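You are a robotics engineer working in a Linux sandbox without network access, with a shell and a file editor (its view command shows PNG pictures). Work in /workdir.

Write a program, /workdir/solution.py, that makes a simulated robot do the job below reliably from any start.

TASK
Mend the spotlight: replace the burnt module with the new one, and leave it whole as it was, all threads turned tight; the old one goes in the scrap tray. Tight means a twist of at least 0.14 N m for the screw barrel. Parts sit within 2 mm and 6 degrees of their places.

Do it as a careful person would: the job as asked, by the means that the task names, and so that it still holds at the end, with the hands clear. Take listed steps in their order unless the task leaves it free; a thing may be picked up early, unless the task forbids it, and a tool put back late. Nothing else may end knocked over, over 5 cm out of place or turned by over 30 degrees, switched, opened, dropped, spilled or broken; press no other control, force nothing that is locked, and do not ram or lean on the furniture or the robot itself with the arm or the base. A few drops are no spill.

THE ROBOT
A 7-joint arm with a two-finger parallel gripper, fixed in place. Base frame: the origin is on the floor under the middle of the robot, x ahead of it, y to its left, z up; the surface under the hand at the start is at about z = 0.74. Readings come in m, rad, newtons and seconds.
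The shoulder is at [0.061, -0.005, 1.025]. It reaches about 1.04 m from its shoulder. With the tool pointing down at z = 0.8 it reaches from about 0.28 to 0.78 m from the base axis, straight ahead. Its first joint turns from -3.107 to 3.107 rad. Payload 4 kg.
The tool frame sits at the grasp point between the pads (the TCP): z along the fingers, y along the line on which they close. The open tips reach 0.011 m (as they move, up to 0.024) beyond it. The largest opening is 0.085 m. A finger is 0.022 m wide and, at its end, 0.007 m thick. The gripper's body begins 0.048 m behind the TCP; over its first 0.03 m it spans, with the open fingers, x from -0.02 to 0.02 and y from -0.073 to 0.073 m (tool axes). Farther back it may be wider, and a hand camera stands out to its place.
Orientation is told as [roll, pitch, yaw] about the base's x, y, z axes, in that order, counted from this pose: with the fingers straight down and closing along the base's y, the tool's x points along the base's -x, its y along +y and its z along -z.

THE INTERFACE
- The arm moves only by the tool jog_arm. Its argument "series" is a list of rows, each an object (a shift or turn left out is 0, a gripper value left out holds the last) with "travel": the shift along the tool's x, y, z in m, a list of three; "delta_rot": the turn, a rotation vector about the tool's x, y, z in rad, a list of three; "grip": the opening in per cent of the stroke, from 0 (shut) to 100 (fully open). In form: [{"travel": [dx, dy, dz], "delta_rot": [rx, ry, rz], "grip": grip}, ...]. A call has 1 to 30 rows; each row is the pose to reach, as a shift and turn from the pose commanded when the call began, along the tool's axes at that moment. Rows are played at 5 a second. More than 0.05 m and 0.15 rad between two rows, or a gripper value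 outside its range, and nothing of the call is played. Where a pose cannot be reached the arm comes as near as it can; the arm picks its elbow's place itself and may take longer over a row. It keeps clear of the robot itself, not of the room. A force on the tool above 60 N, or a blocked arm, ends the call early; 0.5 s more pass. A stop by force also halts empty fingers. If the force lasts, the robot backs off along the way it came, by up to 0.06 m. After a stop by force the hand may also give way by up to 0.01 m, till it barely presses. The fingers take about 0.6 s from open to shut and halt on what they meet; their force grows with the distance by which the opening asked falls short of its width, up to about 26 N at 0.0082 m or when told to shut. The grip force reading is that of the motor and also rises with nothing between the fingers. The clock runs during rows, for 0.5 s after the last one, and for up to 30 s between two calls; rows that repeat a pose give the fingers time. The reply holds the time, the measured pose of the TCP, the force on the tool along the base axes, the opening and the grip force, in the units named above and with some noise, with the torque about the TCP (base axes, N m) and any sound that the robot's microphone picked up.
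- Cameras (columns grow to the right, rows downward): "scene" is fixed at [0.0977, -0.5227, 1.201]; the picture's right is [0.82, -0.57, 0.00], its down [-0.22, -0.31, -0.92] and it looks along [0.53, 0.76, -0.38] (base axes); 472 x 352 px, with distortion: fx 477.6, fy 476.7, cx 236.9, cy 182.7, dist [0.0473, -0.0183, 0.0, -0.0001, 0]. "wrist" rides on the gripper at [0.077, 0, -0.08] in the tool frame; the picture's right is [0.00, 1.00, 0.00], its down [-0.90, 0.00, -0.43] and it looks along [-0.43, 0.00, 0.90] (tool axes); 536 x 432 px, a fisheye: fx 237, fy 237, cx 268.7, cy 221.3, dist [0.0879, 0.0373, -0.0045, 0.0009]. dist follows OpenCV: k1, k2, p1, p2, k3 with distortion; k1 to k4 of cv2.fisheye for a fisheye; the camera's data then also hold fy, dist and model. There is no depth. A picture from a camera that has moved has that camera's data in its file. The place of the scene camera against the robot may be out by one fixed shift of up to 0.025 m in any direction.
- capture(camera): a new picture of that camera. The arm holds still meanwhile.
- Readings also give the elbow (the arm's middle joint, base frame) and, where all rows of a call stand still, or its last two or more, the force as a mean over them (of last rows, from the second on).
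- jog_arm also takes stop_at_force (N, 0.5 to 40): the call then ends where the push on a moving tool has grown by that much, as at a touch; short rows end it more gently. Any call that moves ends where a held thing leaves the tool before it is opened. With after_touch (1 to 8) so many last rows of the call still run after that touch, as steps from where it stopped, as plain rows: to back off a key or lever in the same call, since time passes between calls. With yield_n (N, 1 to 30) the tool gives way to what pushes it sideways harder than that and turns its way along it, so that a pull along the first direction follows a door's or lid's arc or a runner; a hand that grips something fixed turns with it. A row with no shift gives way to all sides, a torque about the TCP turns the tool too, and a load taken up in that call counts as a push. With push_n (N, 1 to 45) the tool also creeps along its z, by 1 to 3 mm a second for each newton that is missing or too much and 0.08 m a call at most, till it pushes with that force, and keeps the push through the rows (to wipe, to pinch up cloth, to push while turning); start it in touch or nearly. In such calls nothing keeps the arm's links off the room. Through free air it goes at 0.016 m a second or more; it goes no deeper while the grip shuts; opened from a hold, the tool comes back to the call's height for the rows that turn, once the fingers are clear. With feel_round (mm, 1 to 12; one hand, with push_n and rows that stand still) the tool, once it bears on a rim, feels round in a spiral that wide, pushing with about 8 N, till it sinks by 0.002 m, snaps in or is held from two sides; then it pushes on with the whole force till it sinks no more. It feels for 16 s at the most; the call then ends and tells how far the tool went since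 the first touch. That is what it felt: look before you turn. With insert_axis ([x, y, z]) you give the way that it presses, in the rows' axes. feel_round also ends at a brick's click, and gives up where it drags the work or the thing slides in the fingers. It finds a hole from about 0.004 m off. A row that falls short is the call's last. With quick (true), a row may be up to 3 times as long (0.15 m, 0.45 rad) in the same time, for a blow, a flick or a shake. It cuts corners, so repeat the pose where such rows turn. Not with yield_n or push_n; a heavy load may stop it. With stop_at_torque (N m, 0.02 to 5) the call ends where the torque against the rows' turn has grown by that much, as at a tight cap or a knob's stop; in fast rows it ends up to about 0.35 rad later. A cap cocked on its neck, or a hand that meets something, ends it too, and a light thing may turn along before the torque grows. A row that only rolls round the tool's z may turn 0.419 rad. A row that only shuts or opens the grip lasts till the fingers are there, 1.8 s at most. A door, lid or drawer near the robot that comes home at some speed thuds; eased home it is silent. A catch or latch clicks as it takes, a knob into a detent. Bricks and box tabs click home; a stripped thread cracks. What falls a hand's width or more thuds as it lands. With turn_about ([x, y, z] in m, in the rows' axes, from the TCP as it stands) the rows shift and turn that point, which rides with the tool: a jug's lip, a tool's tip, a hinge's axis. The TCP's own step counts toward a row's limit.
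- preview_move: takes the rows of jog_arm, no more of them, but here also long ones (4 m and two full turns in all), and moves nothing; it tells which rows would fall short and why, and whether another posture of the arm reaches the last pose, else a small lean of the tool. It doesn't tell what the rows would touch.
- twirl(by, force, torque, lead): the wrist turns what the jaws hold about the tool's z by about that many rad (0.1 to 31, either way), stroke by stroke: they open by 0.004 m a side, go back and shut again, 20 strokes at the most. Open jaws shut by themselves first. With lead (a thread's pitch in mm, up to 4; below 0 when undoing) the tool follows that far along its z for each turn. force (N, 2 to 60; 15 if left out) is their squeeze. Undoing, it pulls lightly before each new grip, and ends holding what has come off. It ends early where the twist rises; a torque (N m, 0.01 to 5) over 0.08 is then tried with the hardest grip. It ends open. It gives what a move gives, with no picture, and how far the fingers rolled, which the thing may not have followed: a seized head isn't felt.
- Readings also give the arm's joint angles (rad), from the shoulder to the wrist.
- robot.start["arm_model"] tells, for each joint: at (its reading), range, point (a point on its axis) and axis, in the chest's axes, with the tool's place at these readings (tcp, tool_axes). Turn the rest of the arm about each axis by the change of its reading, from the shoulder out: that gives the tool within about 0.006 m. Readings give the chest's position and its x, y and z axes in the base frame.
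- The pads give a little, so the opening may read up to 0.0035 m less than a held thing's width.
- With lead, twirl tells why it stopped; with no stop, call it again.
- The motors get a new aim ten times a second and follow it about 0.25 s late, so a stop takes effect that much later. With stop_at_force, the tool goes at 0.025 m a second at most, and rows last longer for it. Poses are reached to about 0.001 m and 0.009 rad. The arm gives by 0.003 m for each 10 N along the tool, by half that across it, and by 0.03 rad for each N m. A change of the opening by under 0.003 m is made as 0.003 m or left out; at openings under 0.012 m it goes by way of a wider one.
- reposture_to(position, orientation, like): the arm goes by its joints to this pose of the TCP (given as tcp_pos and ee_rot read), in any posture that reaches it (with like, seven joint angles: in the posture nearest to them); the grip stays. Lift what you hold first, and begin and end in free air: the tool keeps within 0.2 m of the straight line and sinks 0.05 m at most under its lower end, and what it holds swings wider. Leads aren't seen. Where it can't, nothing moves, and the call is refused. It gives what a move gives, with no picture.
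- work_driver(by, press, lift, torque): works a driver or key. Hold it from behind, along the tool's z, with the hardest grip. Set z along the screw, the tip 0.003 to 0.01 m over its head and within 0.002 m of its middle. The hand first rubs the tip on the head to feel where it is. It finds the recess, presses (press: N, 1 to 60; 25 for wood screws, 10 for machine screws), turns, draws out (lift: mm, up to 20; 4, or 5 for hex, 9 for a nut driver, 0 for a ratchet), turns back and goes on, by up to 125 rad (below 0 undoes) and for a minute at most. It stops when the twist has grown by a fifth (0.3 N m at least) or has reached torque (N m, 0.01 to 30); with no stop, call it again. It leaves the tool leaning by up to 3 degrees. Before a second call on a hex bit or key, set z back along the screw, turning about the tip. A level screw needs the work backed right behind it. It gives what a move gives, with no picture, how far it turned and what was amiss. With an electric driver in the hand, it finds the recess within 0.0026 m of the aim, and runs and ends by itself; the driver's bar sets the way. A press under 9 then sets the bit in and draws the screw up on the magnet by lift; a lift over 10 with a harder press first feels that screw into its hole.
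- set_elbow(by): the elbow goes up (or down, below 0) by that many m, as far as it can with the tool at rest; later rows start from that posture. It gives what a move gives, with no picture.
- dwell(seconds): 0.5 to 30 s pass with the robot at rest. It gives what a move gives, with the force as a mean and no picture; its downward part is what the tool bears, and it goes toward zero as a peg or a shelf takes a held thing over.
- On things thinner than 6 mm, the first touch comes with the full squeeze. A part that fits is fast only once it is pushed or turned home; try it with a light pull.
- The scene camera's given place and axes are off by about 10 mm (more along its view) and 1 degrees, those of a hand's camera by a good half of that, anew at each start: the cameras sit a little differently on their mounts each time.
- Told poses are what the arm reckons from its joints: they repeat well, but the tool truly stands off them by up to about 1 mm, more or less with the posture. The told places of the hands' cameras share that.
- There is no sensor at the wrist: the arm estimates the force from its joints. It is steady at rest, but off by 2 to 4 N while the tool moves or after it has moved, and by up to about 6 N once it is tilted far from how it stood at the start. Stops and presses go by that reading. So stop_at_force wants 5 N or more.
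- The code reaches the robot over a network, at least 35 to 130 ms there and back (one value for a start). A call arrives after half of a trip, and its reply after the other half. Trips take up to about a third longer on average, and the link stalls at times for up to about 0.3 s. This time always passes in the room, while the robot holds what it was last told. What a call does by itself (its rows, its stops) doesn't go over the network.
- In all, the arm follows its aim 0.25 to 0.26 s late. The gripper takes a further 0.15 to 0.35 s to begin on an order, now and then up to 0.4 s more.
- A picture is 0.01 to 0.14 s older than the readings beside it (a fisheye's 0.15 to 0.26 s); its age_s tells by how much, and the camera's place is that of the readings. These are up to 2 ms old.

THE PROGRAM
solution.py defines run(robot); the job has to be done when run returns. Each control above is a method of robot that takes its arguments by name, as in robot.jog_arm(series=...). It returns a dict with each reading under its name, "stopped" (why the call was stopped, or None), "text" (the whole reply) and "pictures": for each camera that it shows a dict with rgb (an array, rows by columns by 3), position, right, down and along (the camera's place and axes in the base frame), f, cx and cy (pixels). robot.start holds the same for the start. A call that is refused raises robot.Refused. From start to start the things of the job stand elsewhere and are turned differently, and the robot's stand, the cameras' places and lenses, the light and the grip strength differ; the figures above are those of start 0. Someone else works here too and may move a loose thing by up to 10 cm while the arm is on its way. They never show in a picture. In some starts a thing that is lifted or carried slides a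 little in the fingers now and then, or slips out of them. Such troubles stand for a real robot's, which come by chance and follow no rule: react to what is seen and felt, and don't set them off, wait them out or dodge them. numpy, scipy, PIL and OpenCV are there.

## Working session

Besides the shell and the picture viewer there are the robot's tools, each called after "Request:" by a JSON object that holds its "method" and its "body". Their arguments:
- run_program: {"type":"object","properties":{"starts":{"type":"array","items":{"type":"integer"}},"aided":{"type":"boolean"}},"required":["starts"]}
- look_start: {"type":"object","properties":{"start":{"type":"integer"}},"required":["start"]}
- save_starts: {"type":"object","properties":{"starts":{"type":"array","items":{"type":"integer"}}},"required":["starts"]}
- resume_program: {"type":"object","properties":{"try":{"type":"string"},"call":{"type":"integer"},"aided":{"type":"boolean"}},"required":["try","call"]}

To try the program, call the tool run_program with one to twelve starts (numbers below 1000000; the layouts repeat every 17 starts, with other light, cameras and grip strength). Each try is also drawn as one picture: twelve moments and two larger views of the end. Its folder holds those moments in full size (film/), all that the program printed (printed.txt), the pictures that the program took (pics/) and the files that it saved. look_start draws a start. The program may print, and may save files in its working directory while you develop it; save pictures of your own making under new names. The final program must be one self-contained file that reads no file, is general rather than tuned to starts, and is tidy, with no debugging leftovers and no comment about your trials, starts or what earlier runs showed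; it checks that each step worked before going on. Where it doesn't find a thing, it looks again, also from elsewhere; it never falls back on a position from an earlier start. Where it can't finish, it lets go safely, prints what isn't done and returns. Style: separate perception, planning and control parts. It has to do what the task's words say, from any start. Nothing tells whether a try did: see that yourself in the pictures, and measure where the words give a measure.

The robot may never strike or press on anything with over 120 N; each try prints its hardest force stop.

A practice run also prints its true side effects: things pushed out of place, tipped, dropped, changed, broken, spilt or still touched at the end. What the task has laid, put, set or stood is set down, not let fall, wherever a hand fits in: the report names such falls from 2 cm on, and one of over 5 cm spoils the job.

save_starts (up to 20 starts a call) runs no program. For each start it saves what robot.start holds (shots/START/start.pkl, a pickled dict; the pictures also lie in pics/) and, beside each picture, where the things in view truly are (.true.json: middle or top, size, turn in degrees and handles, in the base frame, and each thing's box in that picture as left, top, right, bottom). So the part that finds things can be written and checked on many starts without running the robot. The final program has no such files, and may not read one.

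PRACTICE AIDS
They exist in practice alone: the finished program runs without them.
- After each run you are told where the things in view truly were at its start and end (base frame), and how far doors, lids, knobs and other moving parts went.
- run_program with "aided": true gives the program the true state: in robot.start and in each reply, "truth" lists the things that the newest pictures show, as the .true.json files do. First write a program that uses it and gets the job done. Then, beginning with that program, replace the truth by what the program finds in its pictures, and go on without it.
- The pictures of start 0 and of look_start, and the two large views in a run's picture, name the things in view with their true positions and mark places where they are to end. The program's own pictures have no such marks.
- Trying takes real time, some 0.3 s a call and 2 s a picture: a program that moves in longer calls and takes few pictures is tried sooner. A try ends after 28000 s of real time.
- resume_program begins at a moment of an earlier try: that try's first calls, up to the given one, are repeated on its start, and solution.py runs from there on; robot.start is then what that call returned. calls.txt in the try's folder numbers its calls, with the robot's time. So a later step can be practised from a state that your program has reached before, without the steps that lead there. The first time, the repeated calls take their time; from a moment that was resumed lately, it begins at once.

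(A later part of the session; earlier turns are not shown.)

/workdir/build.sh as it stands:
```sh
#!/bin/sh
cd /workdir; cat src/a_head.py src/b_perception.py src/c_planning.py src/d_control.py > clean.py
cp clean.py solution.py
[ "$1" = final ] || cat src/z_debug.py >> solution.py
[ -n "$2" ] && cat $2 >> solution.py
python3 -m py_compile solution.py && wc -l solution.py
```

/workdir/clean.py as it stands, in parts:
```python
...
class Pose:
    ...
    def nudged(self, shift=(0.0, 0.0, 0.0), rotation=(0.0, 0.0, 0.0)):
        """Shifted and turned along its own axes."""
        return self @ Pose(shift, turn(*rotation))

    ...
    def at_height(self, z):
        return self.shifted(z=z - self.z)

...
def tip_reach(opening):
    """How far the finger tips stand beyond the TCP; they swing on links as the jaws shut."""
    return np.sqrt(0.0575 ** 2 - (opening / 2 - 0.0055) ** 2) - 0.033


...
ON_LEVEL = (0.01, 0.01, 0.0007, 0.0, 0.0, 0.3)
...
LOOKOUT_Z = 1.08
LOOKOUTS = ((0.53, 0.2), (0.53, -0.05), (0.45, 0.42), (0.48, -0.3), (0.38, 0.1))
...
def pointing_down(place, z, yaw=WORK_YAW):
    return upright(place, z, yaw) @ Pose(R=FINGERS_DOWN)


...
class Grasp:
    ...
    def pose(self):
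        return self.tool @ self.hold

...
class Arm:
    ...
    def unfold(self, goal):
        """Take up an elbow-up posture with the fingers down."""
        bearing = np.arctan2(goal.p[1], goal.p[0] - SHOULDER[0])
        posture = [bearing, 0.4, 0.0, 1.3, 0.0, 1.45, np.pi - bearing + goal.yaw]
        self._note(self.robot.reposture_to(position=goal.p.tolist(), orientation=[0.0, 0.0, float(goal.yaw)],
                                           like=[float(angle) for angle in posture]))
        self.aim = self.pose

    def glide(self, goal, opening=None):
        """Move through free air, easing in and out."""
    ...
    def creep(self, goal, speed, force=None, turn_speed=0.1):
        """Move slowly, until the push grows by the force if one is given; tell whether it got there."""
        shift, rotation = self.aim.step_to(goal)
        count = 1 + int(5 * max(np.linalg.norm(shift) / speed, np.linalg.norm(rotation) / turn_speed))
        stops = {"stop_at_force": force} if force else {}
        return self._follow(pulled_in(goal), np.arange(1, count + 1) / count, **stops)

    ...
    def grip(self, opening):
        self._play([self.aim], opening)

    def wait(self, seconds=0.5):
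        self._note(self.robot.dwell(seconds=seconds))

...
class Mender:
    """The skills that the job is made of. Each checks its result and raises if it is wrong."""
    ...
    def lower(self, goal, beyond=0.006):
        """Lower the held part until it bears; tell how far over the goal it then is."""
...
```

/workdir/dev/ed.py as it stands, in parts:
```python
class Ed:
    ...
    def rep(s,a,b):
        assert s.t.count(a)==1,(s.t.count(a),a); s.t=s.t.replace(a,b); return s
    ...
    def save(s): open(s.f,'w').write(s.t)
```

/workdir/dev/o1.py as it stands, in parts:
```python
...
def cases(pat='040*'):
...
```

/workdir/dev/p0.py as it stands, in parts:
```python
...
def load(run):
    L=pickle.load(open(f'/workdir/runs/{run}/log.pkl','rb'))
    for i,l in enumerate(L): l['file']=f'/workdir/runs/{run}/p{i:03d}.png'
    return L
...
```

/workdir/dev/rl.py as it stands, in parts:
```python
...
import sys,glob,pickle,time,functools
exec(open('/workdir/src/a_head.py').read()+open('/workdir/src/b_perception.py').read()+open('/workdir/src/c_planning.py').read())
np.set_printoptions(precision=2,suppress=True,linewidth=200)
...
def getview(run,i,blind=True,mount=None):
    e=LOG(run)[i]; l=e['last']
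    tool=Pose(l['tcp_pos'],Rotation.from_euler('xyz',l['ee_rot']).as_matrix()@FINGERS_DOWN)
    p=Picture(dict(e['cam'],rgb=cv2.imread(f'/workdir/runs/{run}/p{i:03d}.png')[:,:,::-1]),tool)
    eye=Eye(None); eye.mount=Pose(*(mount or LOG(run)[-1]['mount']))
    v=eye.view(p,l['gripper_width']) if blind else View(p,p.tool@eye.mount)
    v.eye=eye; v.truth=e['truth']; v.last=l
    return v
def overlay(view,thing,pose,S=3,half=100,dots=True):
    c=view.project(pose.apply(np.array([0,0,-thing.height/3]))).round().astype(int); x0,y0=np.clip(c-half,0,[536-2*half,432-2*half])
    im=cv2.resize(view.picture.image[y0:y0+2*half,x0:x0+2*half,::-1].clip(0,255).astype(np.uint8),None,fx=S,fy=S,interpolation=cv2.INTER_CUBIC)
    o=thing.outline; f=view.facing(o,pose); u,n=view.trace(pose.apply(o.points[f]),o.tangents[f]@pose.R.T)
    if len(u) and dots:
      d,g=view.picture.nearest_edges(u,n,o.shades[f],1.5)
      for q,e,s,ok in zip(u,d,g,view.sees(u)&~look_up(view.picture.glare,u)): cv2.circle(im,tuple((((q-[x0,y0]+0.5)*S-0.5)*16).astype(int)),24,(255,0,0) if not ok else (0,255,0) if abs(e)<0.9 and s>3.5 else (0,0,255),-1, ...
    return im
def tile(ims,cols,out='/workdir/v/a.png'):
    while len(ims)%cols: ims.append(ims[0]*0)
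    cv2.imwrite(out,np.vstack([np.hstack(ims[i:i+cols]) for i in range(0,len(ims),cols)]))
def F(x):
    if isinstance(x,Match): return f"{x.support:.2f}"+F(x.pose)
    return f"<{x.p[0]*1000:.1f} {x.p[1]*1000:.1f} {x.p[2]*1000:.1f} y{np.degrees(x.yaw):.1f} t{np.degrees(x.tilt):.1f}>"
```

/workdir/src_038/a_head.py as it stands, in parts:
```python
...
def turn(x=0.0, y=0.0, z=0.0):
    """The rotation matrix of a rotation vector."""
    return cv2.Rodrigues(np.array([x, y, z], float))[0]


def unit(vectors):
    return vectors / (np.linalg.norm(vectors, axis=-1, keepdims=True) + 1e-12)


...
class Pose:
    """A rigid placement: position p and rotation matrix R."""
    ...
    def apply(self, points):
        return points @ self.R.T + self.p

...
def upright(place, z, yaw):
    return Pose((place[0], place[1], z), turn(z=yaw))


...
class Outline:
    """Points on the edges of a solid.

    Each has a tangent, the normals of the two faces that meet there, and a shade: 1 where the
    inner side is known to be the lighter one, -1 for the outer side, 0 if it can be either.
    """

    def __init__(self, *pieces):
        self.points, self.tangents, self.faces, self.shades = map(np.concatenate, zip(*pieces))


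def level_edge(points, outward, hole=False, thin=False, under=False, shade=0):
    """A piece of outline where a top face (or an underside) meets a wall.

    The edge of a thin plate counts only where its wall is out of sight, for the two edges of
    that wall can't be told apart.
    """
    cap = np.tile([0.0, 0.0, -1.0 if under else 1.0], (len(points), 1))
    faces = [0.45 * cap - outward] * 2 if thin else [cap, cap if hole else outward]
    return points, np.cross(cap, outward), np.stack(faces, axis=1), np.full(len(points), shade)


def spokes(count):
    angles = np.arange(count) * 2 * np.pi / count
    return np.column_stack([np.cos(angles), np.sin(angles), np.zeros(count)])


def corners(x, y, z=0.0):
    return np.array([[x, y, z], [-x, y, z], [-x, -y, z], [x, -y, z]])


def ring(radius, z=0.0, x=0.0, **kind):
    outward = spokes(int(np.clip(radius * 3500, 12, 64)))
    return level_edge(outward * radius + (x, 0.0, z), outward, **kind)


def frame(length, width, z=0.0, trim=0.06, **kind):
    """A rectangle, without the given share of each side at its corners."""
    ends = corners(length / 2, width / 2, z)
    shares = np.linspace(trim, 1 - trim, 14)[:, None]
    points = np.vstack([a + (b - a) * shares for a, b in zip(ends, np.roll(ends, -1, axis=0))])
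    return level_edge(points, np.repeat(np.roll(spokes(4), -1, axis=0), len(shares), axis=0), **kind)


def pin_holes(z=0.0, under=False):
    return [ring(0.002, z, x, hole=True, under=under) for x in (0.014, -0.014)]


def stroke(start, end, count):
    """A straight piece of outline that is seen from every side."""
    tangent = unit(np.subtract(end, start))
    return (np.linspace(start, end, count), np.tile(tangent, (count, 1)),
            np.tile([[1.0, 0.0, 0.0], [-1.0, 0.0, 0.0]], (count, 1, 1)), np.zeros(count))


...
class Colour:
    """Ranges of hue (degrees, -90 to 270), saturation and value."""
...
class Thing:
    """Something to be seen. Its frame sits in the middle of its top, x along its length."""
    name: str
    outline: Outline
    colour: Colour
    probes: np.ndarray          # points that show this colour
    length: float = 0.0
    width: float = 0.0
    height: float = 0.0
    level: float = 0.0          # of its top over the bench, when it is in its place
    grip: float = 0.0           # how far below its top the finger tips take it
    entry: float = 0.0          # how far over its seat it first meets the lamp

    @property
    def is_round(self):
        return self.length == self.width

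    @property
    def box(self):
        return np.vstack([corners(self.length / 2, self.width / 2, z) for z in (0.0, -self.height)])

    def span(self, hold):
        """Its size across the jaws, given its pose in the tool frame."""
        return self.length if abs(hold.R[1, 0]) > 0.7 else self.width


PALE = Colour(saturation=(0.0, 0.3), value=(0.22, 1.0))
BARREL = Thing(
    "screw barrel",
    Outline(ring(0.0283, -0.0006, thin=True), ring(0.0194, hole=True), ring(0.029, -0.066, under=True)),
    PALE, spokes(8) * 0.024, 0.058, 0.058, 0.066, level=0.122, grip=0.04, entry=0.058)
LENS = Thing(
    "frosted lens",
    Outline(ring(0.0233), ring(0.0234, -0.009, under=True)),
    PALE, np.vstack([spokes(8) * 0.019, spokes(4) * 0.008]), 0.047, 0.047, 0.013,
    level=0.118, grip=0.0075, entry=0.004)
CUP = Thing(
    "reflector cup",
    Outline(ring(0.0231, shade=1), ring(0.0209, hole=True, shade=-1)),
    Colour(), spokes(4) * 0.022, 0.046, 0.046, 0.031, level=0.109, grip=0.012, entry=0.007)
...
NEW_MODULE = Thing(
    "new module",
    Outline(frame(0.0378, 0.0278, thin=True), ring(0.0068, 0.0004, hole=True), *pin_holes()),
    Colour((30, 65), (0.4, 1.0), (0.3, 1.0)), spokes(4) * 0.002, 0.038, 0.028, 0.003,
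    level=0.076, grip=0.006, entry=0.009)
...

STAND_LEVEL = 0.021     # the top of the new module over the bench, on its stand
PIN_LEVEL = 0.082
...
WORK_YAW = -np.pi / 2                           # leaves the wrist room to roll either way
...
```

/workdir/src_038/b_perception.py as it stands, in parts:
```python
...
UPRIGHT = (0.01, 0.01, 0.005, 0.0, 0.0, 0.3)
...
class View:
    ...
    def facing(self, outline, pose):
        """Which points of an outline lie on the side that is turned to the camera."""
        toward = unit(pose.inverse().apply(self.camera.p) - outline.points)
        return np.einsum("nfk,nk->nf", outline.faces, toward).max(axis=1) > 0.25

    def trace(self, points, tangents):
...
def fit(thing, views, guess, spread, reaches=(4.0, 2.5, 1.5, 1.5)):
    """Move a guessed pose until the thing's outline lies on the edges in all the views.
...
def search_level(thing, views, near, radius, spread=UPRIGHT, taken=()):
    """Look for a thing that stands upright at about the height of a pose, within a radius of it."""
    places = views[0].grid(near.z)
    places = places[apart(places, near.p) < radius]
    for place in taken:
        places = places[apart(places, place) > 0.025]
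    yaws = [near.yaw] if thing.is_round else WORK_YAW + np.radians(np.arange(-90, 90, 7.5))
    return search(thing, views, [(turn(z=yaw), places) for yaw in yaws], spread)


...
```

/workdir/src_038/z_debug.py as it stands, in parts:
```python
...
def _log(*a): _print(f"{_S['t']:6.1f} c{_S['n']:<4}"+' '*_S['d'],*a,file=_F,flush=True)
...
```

```bash
cd /workdir && python3 -c "
import pickle,numpy as np
for i in range(17):
    s=pickle.load(open(f'shots/{i}/start.pkl','rb')); print(i,np.round(s['pictures']['scene']['position'],2),np.round(s['pictures']['scene']['along'],2),s['chest position'],s['tcp_pos'])
"; grep -B1 -A22 'place FAIL' runs/041*/log.txt | head -3 | cut -c1-300; python3 -c "
import pickle
L=pickle.load(open('/workdir/runs/041_start103/log.pkl','rb')); print(L[0]['cam']['position'])"; grep -l "something outside" runs/*/log.txt
```

```text
0 [ 0.1  -0.52  1.2 ] [ 0.53  0.76 -0.38] [0.0002, -0.0001, 1.0248] [0.4012, 0.2255, 1.1003]
1 [0.5  0.05 1.73] [ 0.15 -0.08 -0.99] [0.0, 0.0, 1.0249] [0.4264, 0.2862, 1.0716]
2 [ 0.41 -0.68  1.2 ] [ 0.13  0.9  -0.42] [0.0001, 0.0, 1.0249] [0.4492, 0.0996, 1.087]
3 [ 0.4  -0.68  1.2 ] [ 0.26  0.88 -0.41] [0.0001, -0.0, 1.0247] [0.3677, 0.2969, 1.025]
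4 [ 0.5  -0.89  1.35] [ 0.07  0.9  -0.43] [-0.0001, 0.0002, 1.0245] [0.519, 0.02, 1.0466]
5 [0.24 0.14 2.  ] [ 0.3   0.01 -0.95] [0.0002, 0.0, 1.0248] [0.4481, 0.0865, 1.0464]
6 [ 0.16 -0.76  1.36] [ 0.39  0.83 -0.41] [-0.0001, 0.0001, 1.0249] [0.4059, 0.2357, 1.0961]
7 [ 0.34 -0.44  1.21] [ 0.35  0.84 -0.42] [0.0001, -0.0, 1.0249] [0.4593, -0.0056, 1.0257]
8 [-0.03 -0.39  1.16] [ 0.8   0.51 -0.31] [-0.0, 0.0, 1.0248] [0.4584, -0.0341, 1.0292]
9 [-0.01 -0.83  1.32] [ 0.52  0.78 -0.35] [-0.0001, -0.0, 1.0249] [0.3513, 0.2974, 1.0738]
10 [ 0.29 -0.35  1.47] [ 0.27  0.63 -0.73] [0.0001, -0.0001, 1.0249] [0.398, 0.2314, 1.1196]
11 [ 0.21 -0.47  1.24] [ 0.48  0.77 -0.43] [-0.0001, 0.0001, 1.0248] [0.3728, 0.269, 1.0287]
12 [ 0.43 -0.56  1.17] [ 0.28  0.89 -0.36] [0.0001, -0.0002, 1.0248] [0.4227, 0.1812, 1.1194]
13 [0.45 0.43 1.68] [ 0.25 -0.18 -0.95] [0.0001, 0.0, 1.0247] [0.4802, 0.0241, 1.0417]
14 [ 0.35 -0.75  1.22] [ 0.35  0.86 -0.37] [-0.0001, -0.0, 1.0248] [0.3546, -0.2928, 1.099]
15 [ 0.13 -0.28  1.2 ] [ 0.63  0.67 -0.4 ] [-0.0002, 0.0001, 1.0249] [0.4482, 0.1016, 1.1175]
16 [ 0.13 -1.23  1.53] [ 0.31  0.86 -0.4 ] [0.0001, -0.0002, 1.0248] [0.443, 0.1236, 1.0449]
  16.9 c6       . jog_arm {} [409.8 418.7 905.9] [0.009, -0.099, -1.588] F [-1.6, 1.2, 2.5] T [-0.12, -0.13, 0.26] w 0.0452 0.0  stopped in row 4: the arm was blocked (forearm on something outside); the commanded pose i 
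  16.9 c6    !! (0.4, 0.45) place FAIL 0.0001, -0.0006, 1.0]]
hardest press of base, trunk or arm so far: 62 N
[ 0.2895 -0.7834  1.262 ]
runs/041_start103/log.txt
```

View /workdir/runs/041_start103/film.png

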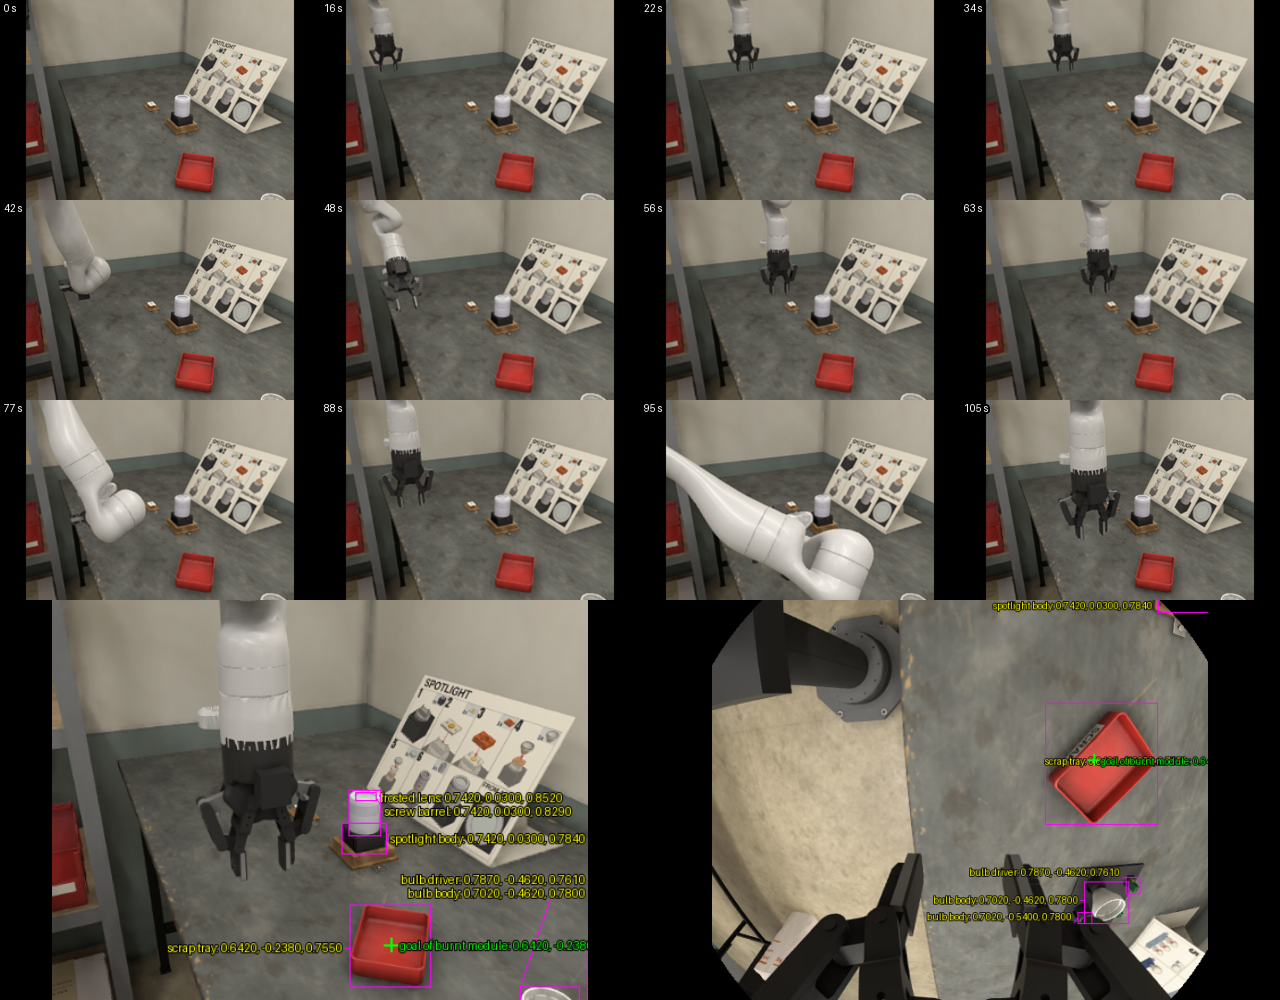

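```bash
cd /workdir && cat > dev/o2.py <<'EOF'
import pickle,json,glob,numpy as np,cv2
ims=[]
for i in (0,2,4,5,9,13,14,16,1):
    s=pickle.load(open(f'shots/{i}/start.pkl','rb')); p=s['pictures']['scene']
    t=[x for f in glob.glob(f'shots/{i}/**/*.true.json',recursive=True) for x in (lambda j:j['things'] if isinstance(j,dict) else j)(json.load(open(f))) if x['name']=='screw barrel'][0]
    L=np.array(t.get('centre') or t.get('middle')); im=np.ascontiguousarray(p['rgb'][:,:,::-1])
    R=np.array([p['right'],p['down'],p['along']])
    def pr(q):
        c=R@(np.array(q)-p['position']); return (int(c[0]/c[2]*p['f']+p['cx']),int(c[1]/c[2]*p['f']+p['cy']))
    for dx,dy,col in ((-0.42,0.45,(0,255,0)),):
        cv2.line(im,pr((L[0]+dx,L[1]+dy,0.3)),pr((L[0]+dx,L[1]+dy,1.3)),col,1)
    cv2.line(im,pr((L[0]-0.32,L[1]-0.2,0.74)),pr((L[0]-0.32,L[1]+0.8,0.74)),(0,255,255),1)
    cv2.putText(im,f'{i} {L[0]:.2f} {L[1]:.2f}',(5,20),0,0.6,(255,255,255),2); ims.append(cv2.resize(im,(472,352)))
cv2.imwrite('v/a.png',np.vstack([np.hstack(ims[i:i+3]) for i in range(0,9,3)]))
EOF
python3 dev/o2.py
```

```text
(no output)
```

View /workdir/v/a.png

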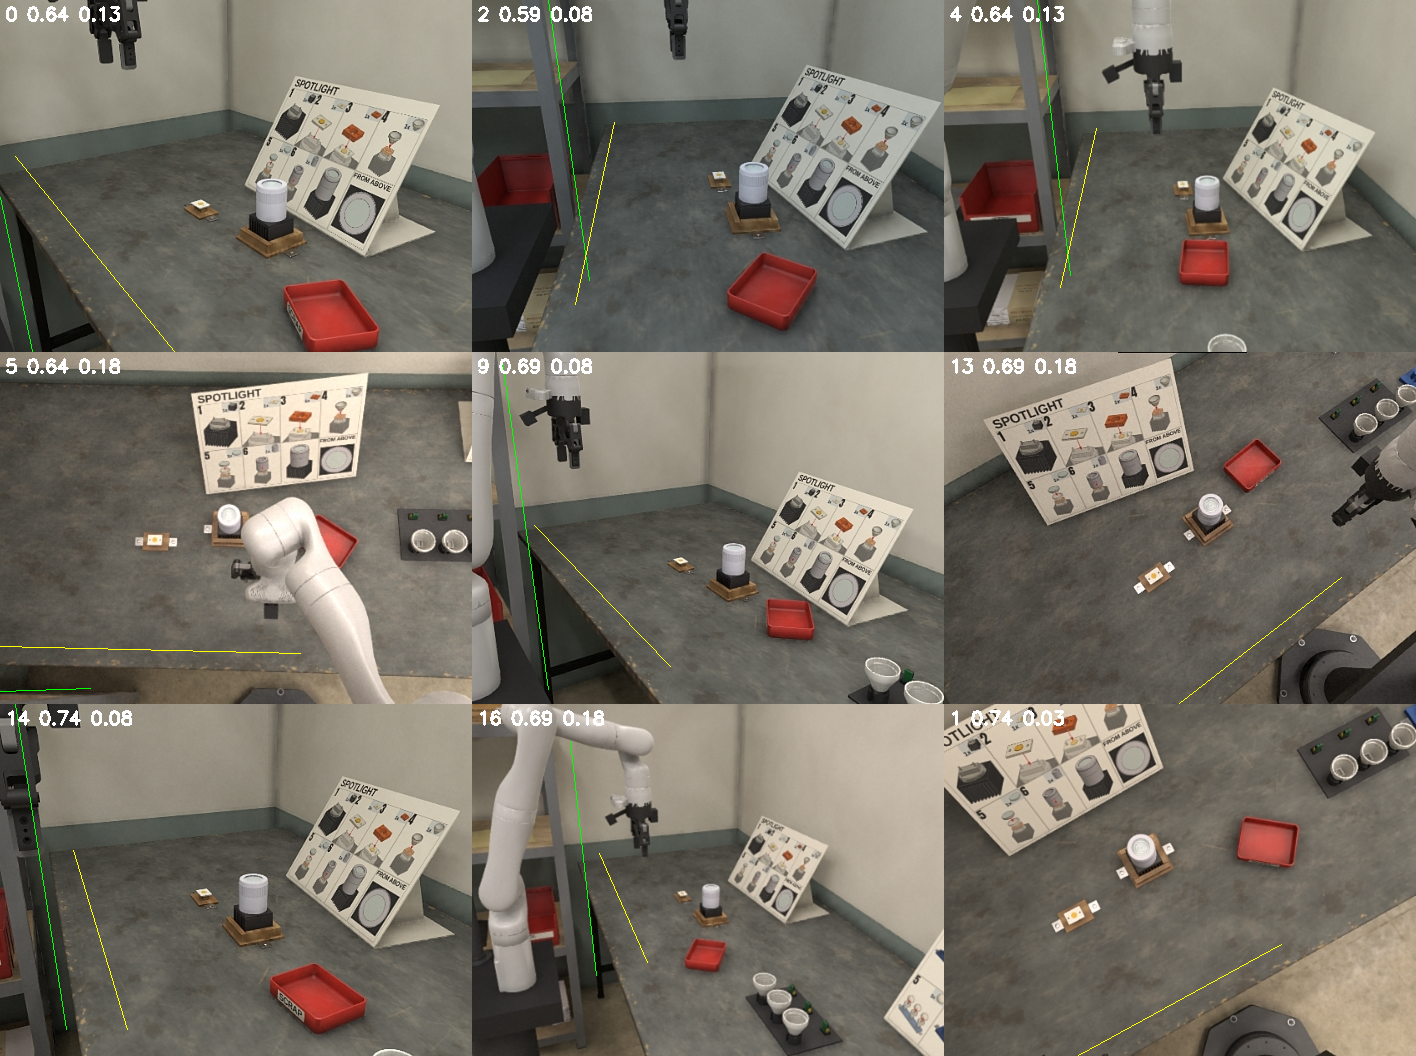

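```bash
cd /workdir && cat > dev/f_lean.py <<'EOF'

def _run(robot):
    m=Mender(robot); a=m.arm
    a.unfold(pointing_down(LOOKOUTS[0], LOOKOUT_Z)); a.grip(0.04)
    J=lambda: (np.round(a.reply['joint angles'],2),np.round(a.reply['elbow'],2))
    for lean in (0,55,60,65,70,75,0,-40,-45,-50,-55,-60,-65,0):
        goal=pointing_down((0.5,0.15 if lean>0 else 0.0),0.83).nudged(rotation=(0,np.radians(lean),0))
        a.glide(goal); r=a.creep(goal.at_height(0.74),0.015,force=6.0); a.wait()
        t=np.radians(abs(lean)); exp=0.74+tip_reach(0.04)*np.cos(t)+0.011*np.sin(t)
        _log('!!',lean,r,'extra mm',round((a.pose.z-exp)*1000,1),round(a.pose.z,4),*J(),a.reply['force'])
        a.glide(goal)
EOF
./build.sh dev dev/f_lean.py
```

```text
1447 solution.py
```

Request:
{"method": "run_program", "body": {"starts": [15], "aided": true}}

```text
start 15: the program ran to its end; ended at 147 s after 58 calls; force stops 0; side effects: none; picture: runs/042_start15/film.png
truly, at the start (base frame, m): module middle [0.652, 0.43, 0.759], turned -90.0 degrees; frosted lens middle [0.692, 0.23, 0.852], turned -90.0 degrees; screw barrel middle [0.692, 0.23, 0.829], turned -90.0 degrees; scrap tray top [0.603, 0.049, 0.744], turned -111.0 degrees; scrap tray middle [0.603, 0.049, 0.755], turned -111.0 degrees; spotlight body middle [0.692, 0.23, 0.784], turned -90.0 degrees
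truly, at the end (base frame, m): module middle [0.652, 0.43, 0.759], turned -90.0 degrees; screw barrel middle [0.692, 0.23, 0.829], turned -90.0 degrees; scrap tray top [0.606, 0.051, 0.744], turned -112.0 degrees; scrap tray middle [0.606, 0.051, 0.755], turned -112.0 degrees; spotlight body middle [0.692, 0.23, 0.784], turned -90.0 degrees; bulb body middle [0.652, -0.262, 0.78], turned 0.0 degrees
```

```bash
cd /workdir && grep -E '!!' runs/042*/log.txt | cut -c1-330; grep stopped runs/042*/log.txt | sed 's/.*stopped/stopped/' | sort | uniq -c
```

```text
  16.0 c5    !! 0 False extra mm -0.2 0.7624 [ 0.08  0.72  0.12  1.88 -0.14  0.56  1.7 ] [0.34 0.02 1.34] [0.8, 0.3, 1.2]
  27.5 c9    !! 55 False extra mm -0.4 0.7616 [-0.55  1.12 -0.49  1.8  -0.77  0.73  2.53] [ 0.38 -0.2   1.21] [2.2, 2.3, 1.6]
  37.1 c13   !! 60 False extra mm -0.4 0.7604 [-0.59  1.19 -0.5   1.77 -0.78  0.79  2.59] [ 0.38 -0.22  1.19] [1.5, 2.1, 1.1]
  46.9 c17   !! 65 False extra mm -0.3 0.7592 [-0.63  1.25 -0.52  1.74 -0.77  0.85  2.61] [ 0.38 -0.24  1.16] [1.7, 0.9, 2.2]
  56.5 c21   !! 70 False extra mm 2.5 0.7606 [-0.66  1.31 -0.53  1.7  -0.76  0.9   2.64] [ 0.38 -0.25  1.14] [0.7, 2.2, 0.9]
  65.4 c25   !! 75 False extra mm 13.6 0.7701 [-0.69  1.37 -0.56  1.66 -0.75  0.98  2.64] [ 0.37 -0.27  1.11] [0.1, 2.3, 1.8]
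  77.9 c29   !! 0 False extra mm -0.4 0.7622 [ 0.04  0.72  0.07  1.88 -0.09  0.55  1.65] [0.34 0.01 1.34] [1.5, 1.6, -2.0]
  88.7 c33   !! -40 False extra mm 0.3 0.7647 [0.73 0.97 0.48 1.74 0.36 0.8  0.9 ] [0.32 0.23 1.26] [1.3, 0.6, -0.1]
  98.2 c37   !! -45 False extra mm 0.5 0.7643 [0.77 1.02 0.5  1.71 0.38 0.86 0.85] [0.32 0.25 1.24] [1.1, 0.2, 0.0]
 107.6 c41   !! -50 False extra mm 1.8 0.7648 [0.81 1.08 0.52 1.67 0.4  0.93 0.81] [0.32 0.27 1.22] [1.9, 1.3, 0.6]
 116.8 c45   !! -55 False extra mm 5.5 0.7675 [0.85 1.14 0.53 1.63 0.42 1.   0.77] [0.32 0.28 1.2 ] [-0.2, -0.6, -0.2]
 125.4 c49   !! -60 False extra mm 12.6 0.7734 [0.87 1.18 0.55 1.59 0.44 1.07 0.75] [0.32 0.29 1.18] [0.7, 0.1, -0.6]
 133.5 c53   !! -65 False extra mm 23.4 0.7829 [0.89 1.22 0.55 1.56 0.46 1.14 0.72] [0.32 0.3  1.17] [-1.6, -0.2, -2.0]
 145.2 c57   !! 0 False extra mm -0.2 0.7624 [ 0.02  0.72  0.03  1.87 -0.02  0.55  1.59] [ 0.34 -0.    1.34] [0.9, 0.8, 0.8]
      1 stopped in row 18: the force on the tool changed by as much as was asked; the commanded po 
      1 stopped in row 21: the force on the tool changed by as much as was asked; the commanded po 
      1 stopped in row 22: the force on the tool changed by as much as was asked; the commanded po 
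      1 stopped in row 24: the force on the tool changed by as much as was asked; the commanded po 
      5 stopped in row 25: the force on the tool changed by as much as was asked; the commanded po 
      4 stopped in row 26: the force on the tool changed by as much as was asked; the commanded po 
      1 stopped in row 27: the force on the tool changed by as much as was asked; the commanded po 
```

```bash
cd /workdir && cat dev/ed.py && cat > dev/e5.py <<'EOF'
exec(open('/workdir/dev/ed.py').read())
e=Ed('a_head.py')
e.rep('''    Each has a tangent, the normals of the two faces that meet there, and a shade: 1 where the
    inner side is known to be the lighter one, -1 for the outer side, 0 if it can be either.
    """

    def __init__(self, *pieces):
        self.points, self.tangents, self.faces, self.shades = map(np.concatenate, zip(*pieces))
''','''    Each has a tangent, the normals of the two faces that meet there, and a shade: 1 where the
    inner side is known to be the lighter one, -1 for the outer side, 0 if it can be either.
    Smooth points lie on a curved wall, and make an edge only where the line of sight grazes it.
    """

    def __init__(self, *pieces, pose=Pose()):
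        points, tangents, faces, self.shades, self.smooth = map(np.concatenate, zip(*pieces))
        self.points, self.tangents, self.faces = pose.apply(points), tangents @ pose.R.T, faces @ pose.R.T


def piece(points, tangents, faces, shade=0, smooth=False):
    tangents, *faces = (np.broadcast_to(vectors, points.shape) for vectors in (tangents, *faces))
    return points, tangents, np.stack(faces, axis=1), np.full(len(points), shade), np.full(len(points), smooth)
''')
e.rep('''    cap = np.tile([0.0, 0.0, -1.0 if under else 1.0], (len(points), 1))
''','''    cap = np.array([0.0, 0.0, -1.0 if under else 1.0])
''')
e.rep('''    return points, np.cross(cap, outward), np.stack(faces, axis=1), np.full(len(points), shade)
''','''    return piece(points, np.cross(cap, outward), faces, shade)
''')
e.rep('''    tangent = unit(np.subtract(end, start))
    return (np.linspace(start, end, count), np.tile(tangent, (count, 1)),
            np.tile([[1.0, 0.0, 0.0], [-1.0, 0.0, 0.0]], (count, 1, 1)), np.zeros(count))
''','''    return piece(np.linspace(start, end, count), unit(np.subtract(end, start)), [(1, 0, 0), (-1, 0, 0)])


def wall(upper, lower, count):
    """A round wall between two rings, each given as its radius and its z."""
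    outward = np.tile(spokes(36), (count, 1))
    radius, z = np.repeat(np.linspace(upper, lower, count), 36, axis=0).T[..., None]
    rising = unit(outward * (upper[0] - lower[0]) + (0.0, 0.0, upper[1] - lower[1]))
    normals = np.cross(np.cross((0.0, 0.0, 1.0), outward), rising)
    return piece(outward * radius + z * (0.0, 0.0, 1.0), rising, [normals] * 2, smooth=True)
''')
e.rep('''    entry: float = 0.0          # how far over its seat it first meets the lamp
''','''    entry: float = 0.0          # how far over its seat it first meets the lamp
    symmetry: float = 180.0     # the degrees of turn after which it looks the same, unless it is round
    tumble: float = 0.0         # if it is overturned: by how much its x end is raised toward righting it
''')
e.rep('''STAND_LEVEL = 0.021 ''','''# How parts come to lie after a fall. The clamp is the same either way up.
OVERTURNED = (
    Thing(BARREL.name,
          Outline(ring(0.0283), ring(0.0285, -0.066, under=True), wall((0.0288, -0.003), (0.0286, -0.063), 24),
                  pose=Pose((0.033, 0.0, -0.029), turn(y=np.pi / 2))),
          PALE, corners(0.02, 0.01, -0.002), 0.066, 0.058, 0.058, grip=0.04, tumble=np.pi / 2),
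    Thing(BARREL.name,
          Outline(ring(0.0285, thin=True), ring(0.0255, hole=True, shade=-1), ring(0.0285, -0.066, under=True)),
          Colour(), spokes(4) * 0.027, 0.058, 0.058, 0.066, grip=0.04, tumble=np.pi / 2),
    Thing(CUP.name,
          Outline(ring(0.0231, thin=True), ring(0.0209, hole=True, shade=-1), ring(0.0088, -0.031, under=True),
                  wall((0.0231, -0.001), (0.0231, -0.007), 4), wall((0.0222, -0.0095), (0.013, -0.024), 10),
                  pose=Pose((0.0034, 0.0, -0.0195), turn(y=1.01))),
          PALE, corners(0.001, 0.004, -0.01) - (0.016, 0.0, 0.0), 0.055, 0.046, 0.043,
          grip=0.029, symmetry=360.0, tumble=1.01),
    Thing(CUP.name,
          Outline(ring(0.0068, hole=True, shade=-1), ring(0.0231, -0.023, thin=True), ring(0.0231, -0.031, under=True)),
          PALE, spokes(8) * 0.017 - (0.0, 0.0, 0.014), 0.046, 0.046, 0.031, grip=0.0295, tumble=1.97),
    Thing(LENS.name,
          Outline(ring(0.0205, thin=True), ring(0.0233, -0.004, thin=True), ring(0.0234, -0.013, under=True)),
          PALE, LENS.probes, 0.047, 0.047, 0.013, grip=0.0115, tumble=1.97),
    Thing(NEW_MODULE.name,
          Outline(frame(0.0378, 0.0278, thin=True), *pin_holes()),
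          PALE, NEW_MODULE.probes, 0.038, 0.028, 0.003, grip=0.006, tumble=1.97))

STAND_LEVEL = 0.021 ''')
e.save()
e=Ed('b_perception.py')
e.rep('''        return np.einsum("nfk,nk->nf", outline.faces, toward).max(axis=1) > 0.25
''','''        squarely = np.einsum("nfk,nk->nf", outline.faces, toward).max(axis=1)
        return np.where(outline.smooth, np.abs(squarely) < 0.085, squarely > 0.25)
''')
e.rep("WORK_YAW + np.radians(np.arange(-90, 90, 7.5))","WORK_YAW + np.radians(np.arange(-90, thing.symmetry - 90, 7.5))")
e.save()
EOF
python3 dev/e5.py; cat > dev/o3.py <<'EOF'
exec(open('/workdir/dev/o1.py').read())
ims=[]
for run,part,n,c,yaw,tilt in cases():
    if not any(a in part.name for a in sys.argv[1:]): continue
    G=[t for t in OVERTURNED if t.name==part.name]; th=G[-1] if tilt>120 else G[0]
    V=[getview(run,n+k) for k in (2,3)]
    m=search_level(th,V,upright(c,0.74+th.height+(0.005 if part is NEW_MODULE else 0),WORK_YAW),0.02)
    m2=fit(th,V,m.pose,UPRIGHT)
    print(run,part.name,tilt,F(m),F(m2),'err',(m2.pose.p[:2]-c[:2])*1000,round((m2.pose.z-0.74-th.height)*1000,1))
    for v in V: ims.append(cv2.resize(overlay(v,th,m2.pose,4,70 if part is BARREL else 45),(340,340),interpolation=cv2.INTER_AREA))
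tile(ims[:16] if len(ims)<=16 else ims[:14]+ims[-2:],4)
EOF
python3 dev/o3.py cup lens new
```

```text
class Ed:
    def __init__(s,f): s.f='/workdir/src/'+f; s.t=open(s.f).read()
    def rep(s,a,b):
        assert s.t.count(a)==1,(s.t.count(a),a); s.t=s.t.replace(a,b); return s
    def cut(s,a,b,new):
        assert s.t.count(a)==1,(s.t.count(a),a)
        i=s.t.index(a); j=s.t.index(b,i+1) if b else len(s.t); s.t=s.t[:i]+new+s.t[j:]; return s
    def save(s): open(s.f,'w').write(s.t)
040_start100 frosted lens 180 0.55<461.8 217.7 755.8 y-90.0 t0.0> 0.55<461.8 217.7 756.0 y-90.0 t0.0> err [-0.22  1.72] 3.0
040_start100 reflector cup 58 0.74<609.9 280.0 782.6 y-18.7 t0.0> 0.74<609.9 280.0 782.6 y-18.7 t0.0> err [ 9.94 -2.01] -0.4
040_start100 new module 180 0.97<655.6 389.6 749.9 y-111.3 t0.0> 0.97<655.6 389.6 750.0 y-111.3 t0.0> err [-0.44  0.6 ] 7.0
040_start101 reflector cup 180 0.71<582.1 187.8 770.8 y-90.0 t0.0> 0.68<582.1 187.8 770.8 y-90.0 t0.0> err [0.09 0.84] -0.2
040_start103 reflector cup 180 0.68<664.1 159.7 771.0 y-90.0 t0.0> 0.69<664.1 159.7 771.0 y-89.9 t0.0> err [-0.92  0.74] -0.0
040_start104 reflector cup 180 0.74<418.5 49.6 771.4 y-90.0 t0.0> 0.73<418.5 49.6 771.4 y-90.0 t0.0> err [-0.53  0.59] 0.4
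040_start107 reflector cup 162 0.59<534.1 182.5 775.9 y-90.0 t0.0> 0.59<534.1 182.6 776.2 y-90.0 t0.0> err [-1.89  4.55] 5.2
```

View /workdir/v/a.png

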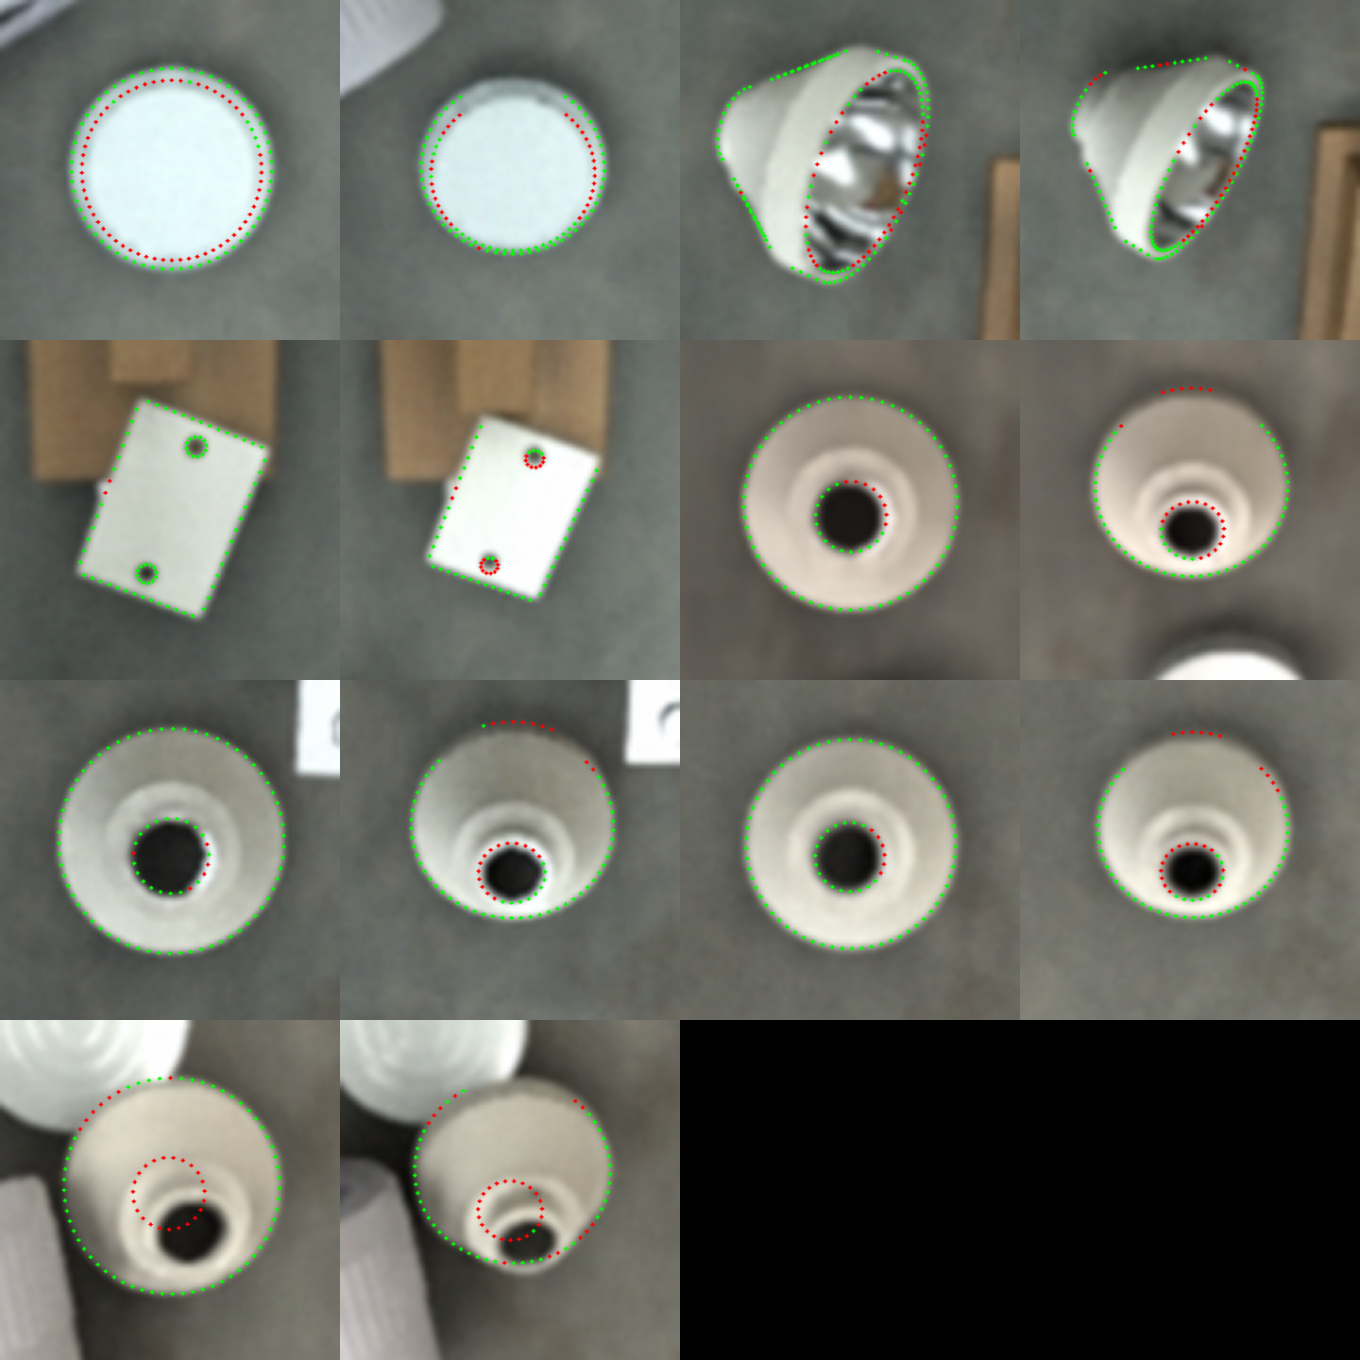

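```bash
cd /workdir && cat > dev/o4.py <<'EOF'
exec(open('/workdir/dev/o1.py').read())
import dataclasses as dc
def sweep(name,idx,sel,variants):
    C=[(run,n,c) for run,part,n,c,yaw,tilt in cases() if name in part.name and tilt==sel]
    th0=OVERTURNED[idx]
    VV=[[getview(run,n+k) for k in range(4)] for run,n,c in C]
    P=[search_level(th0,V[2:3],upright(c,0.74+th0.height,WORK_YAW),0.02,ON_LEVEL).pose for V,(run,n,c) in zip(VV,C)]
    for key,o in variants:
        th=dc.replace(th0,outline=o)
        R=np.array([[fit(th,V[:2],p,UPRIGHT).support,fit(th,V[2:3],p,ON_LEVEL).support,(m:=fit(th,V[2:],p,UPRIGHT)).support,(m.pose.z-0.74-th.height)*1000] for V,p in zip(VV,P)])
        print(name,sel,key,R.mean(0),R.min(0))
sweep('cup',3,180,[((r,z),Outline(ring(r,z,hole=True,shade=-1),ring(0.0231,-0.023,thin=True))) for r in (0.0056,0.006,0.0064) for z in (0,-0.001)])
sweep('lens',4,180,[((r,s),Outline(ring(r,0,hole=True,shade=s),ring(0.0233,-0.004,thin=True),ring(0.0234,-0.013,under=True))) for r in (0.0195,0.02,0.0205,0.021,0.0215) for s in (1,)])
sweep('barrel',1,180,[((r,R),Outline(ring(R,thin=True,shade=1),ring(r,hole=True,shade=-1),ring(R,-0.066,under=True))) for r in (0.0245,0.025,0.0255) for R in (0.028,0.0285)])
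sweep('barrel',0,90,[((a,b,c,d),Outline(ring(a,-d),ring(b,-0.066,under=True),wall((c,-0.003),(b,-0.063),24),pose=Pose((0.033,0,-0.029),turn(y=np.pi/2)))) for a in (0.0283,) for b in (0.028,0.0285) for c in (0.0285,0.029,0.0295) for d in (0,0.0006)])
EOF
python3 dev/o4.py; python3 dev/o3.py barrel
```

```text
cup 180 (0.0056, 0) [0.94 0.85 0.86 0.42] [0.87 0.82 0.82 0.04]
cup 180 (0.0056, -0.001) [0.93 0.85 0.86 0.74] [0.87 0.83 0.86 0.49]
cup 180 (0.006, 0) [0.97 0.91 0.91 0.6 ] [0.92 0.89 0.89 0.2 ]
cup 180 (0.006, -0.001) [0.94 0.9  0.9  0.92] [0.91 0.89 0.89 0.55]
cup 180 (0.0064, 0) [0.89 0.95 0.89 0.18] [ 0.87  0.88  0.87 -0.22]
cup 180 (0.0064, -0.001) [0.87 0.94 0.87 0.45] [0.86 0.88 0.86 0.04]
lens 180 (0.0195, 1) [0.7  0.93 0.74 2.05] [0.7  0.93 0.74 2.05]
lens 180 (0.02, 1) [0.74 0.59 0.58 2.94] [0.74 0.59 0.58 2.94]
lens 180 (0.0205, 1) [0.63 0.5  0.5  3.3 ] [0.63 0.5  0.5  3.3 ]
lens 180 (0.021, 1) [0.69 0.5  0.5  3.16] [0.69 0.5  0.5  3.16]
lens 180 (0.0215, 1) [0.68 0.5  0.54 6.79] [0.68 0.5  0.54 6.79]
barrel 180 (0.0245, 0.028) [0.95 0.   1.   4.18] [0.95 0.   1.   4.18]
barrel 180 (0.0245, 0.0285) [0.95 0.64 0.95 3.05] [0.95 0.64 0.95 3.05]
barrel 180 (0.025, 0.028) [0.97 1.   1.   4.2 ] [0.97 1.   1.   4.2 ]
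barrel 180 (0.025, 0.0285) [0.97 1.   1.   2.73] [0.97 1.   1.   2.73]
barrel 180 (0.0255, 0.028) [0.74 1.   0.85 3.48] [0.74 1.   0.85 3.48]
barrel 180 (0.0255, 0.0285) [0.95 1.   1.   2.72] [0.95 1.   1.   2.72]
barrel 90 (0.0283, 0.028, 0.0285, 0) [0.84 0.79 0.77 1.1 ] [0.73 0.68 0.65 0.38]
barrel 90 (0.0283, 0.028, 0.0285, 0.0006) [0.89 0.85 0.84 1.81] [0.8  0.81 0.8  0.97]
barrel 90 (0.0283, 0.028, 0.029, 0) [0.9  0.82 0.82 0.75] [ 0.82  0.77  0.79 -0.05]
barrel 90 (0.0283, 0.028, 0.029, 0.0006) [0.91 0.89 0.89 1.56] [0.82 0.83 0.82 0.46]
barrel 90 (0.0283, 0.028, 0.0295, 0) [0.9  0.86 0.85 0.59] [ 0.82  0.76  0.79 -0.29]
barrel 90 (0.0283, 0.028, 0.0295, 0.0006) [0.9  0.88 0.88 1.49] [0.82 0.81 0.81 0.44]
barrel 90 (0.0283, 0.0285, 0.0285, 0) [0.88 0.84 0.87 0.82] [ 0.75  0.82  0.82 -0.01]
barrel 90 (0.0283, 0.0285, 0.0285, 0.0006) [0.89 0.92 0.94 1.35] [0.75 0.89 0.9  0.2 ]
barrel 90 (0.0283, 0.0285, 0.029, 0) [0.91 0.93 0.94 0.32] [ 0.79  0.88  0.88 -0.71]
barrel 90 (0.0283, 0.0285, 0.029, 0.0006) [0.9  0.97 0.98 1.11] [ 0.77  0.94  0.95 -0.03]
barrel 90 (0.0283, 0.0285, 0.0295, 0) [0.91 0.95 0.95 0.21] [ 0.79  0.89  0.91 -0.81]
barrel 90 (0.0283, 0.0285, 0.0295, 0.0006) [0.89 0.95 0.92 1.08] [ 0.74  0.92  0.84 -0.01]
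040_start100 screw barrel 90 0.94<406.6 276.3 799.7 y-62.7 t0.0> 0.93<406.6 276.3 799.8 y-62.7 t0.0> err [-0.44  1.32] 1.8
040_start101 screw barrel 90 0.92<407.6 -66.8 798.5 y-49.7 t0.0> 0.92<407.6 -66.8 798.5 y-49.7 t0.0> err [0.63 1.22] 0.5
040_start103 screw barrel 90 0.95<596.6 8.4 797.4 y-91.7 t0.0> 0.95<596.6 8.4 797.4 y-91.7 t0.0> err [-0.38  0.43] -0.6
040_start104 screw barrel 90 0.92<598.1 -50.2 799.4 y177.2 t0.0> 0.91<598.1 -50.2 799.5 y177.2 t0.0> err [0.09 0.79] 1.5
040_start106 screw barrel 90 0.96<517.2 111.2 797.7 y-107.6 t0.0> 0.94<517.2 111.2 797.7 y-107.6 t0.0> err [0.22 0.25] -0.3
040_start107 screw barrel 90 0.93<487.1 149.4 797.9 y-80.7 t0.0> 0.91<487.1 149.4 797.8 y-80.7 t0.0> err [0.11 0.45] -0.2
040_start108 screw barrel 90 0.95<481.4 115.4 798.8 y-20.4 t0.0> 0.94<481.4 115.4 798.8 y-20.4 t0.0> err [-0.56  0.42] 0.8
040_start109 screw barrel 90 0.96<526.6 67.2 797.9 y-157.3 t0.0> 0.96<526.6 67.2 797.9 y-157.3 t0.0> err [-0.44  0.17] -0.1
040_start111 screw barrel 180 1.00<590.6 -127.2 808.7 y-90.0 t0.0> 1.00<590.6 -127.2 808.8 y-89.9 t0.0> err [ 0.58 -0.17] 2.8
```

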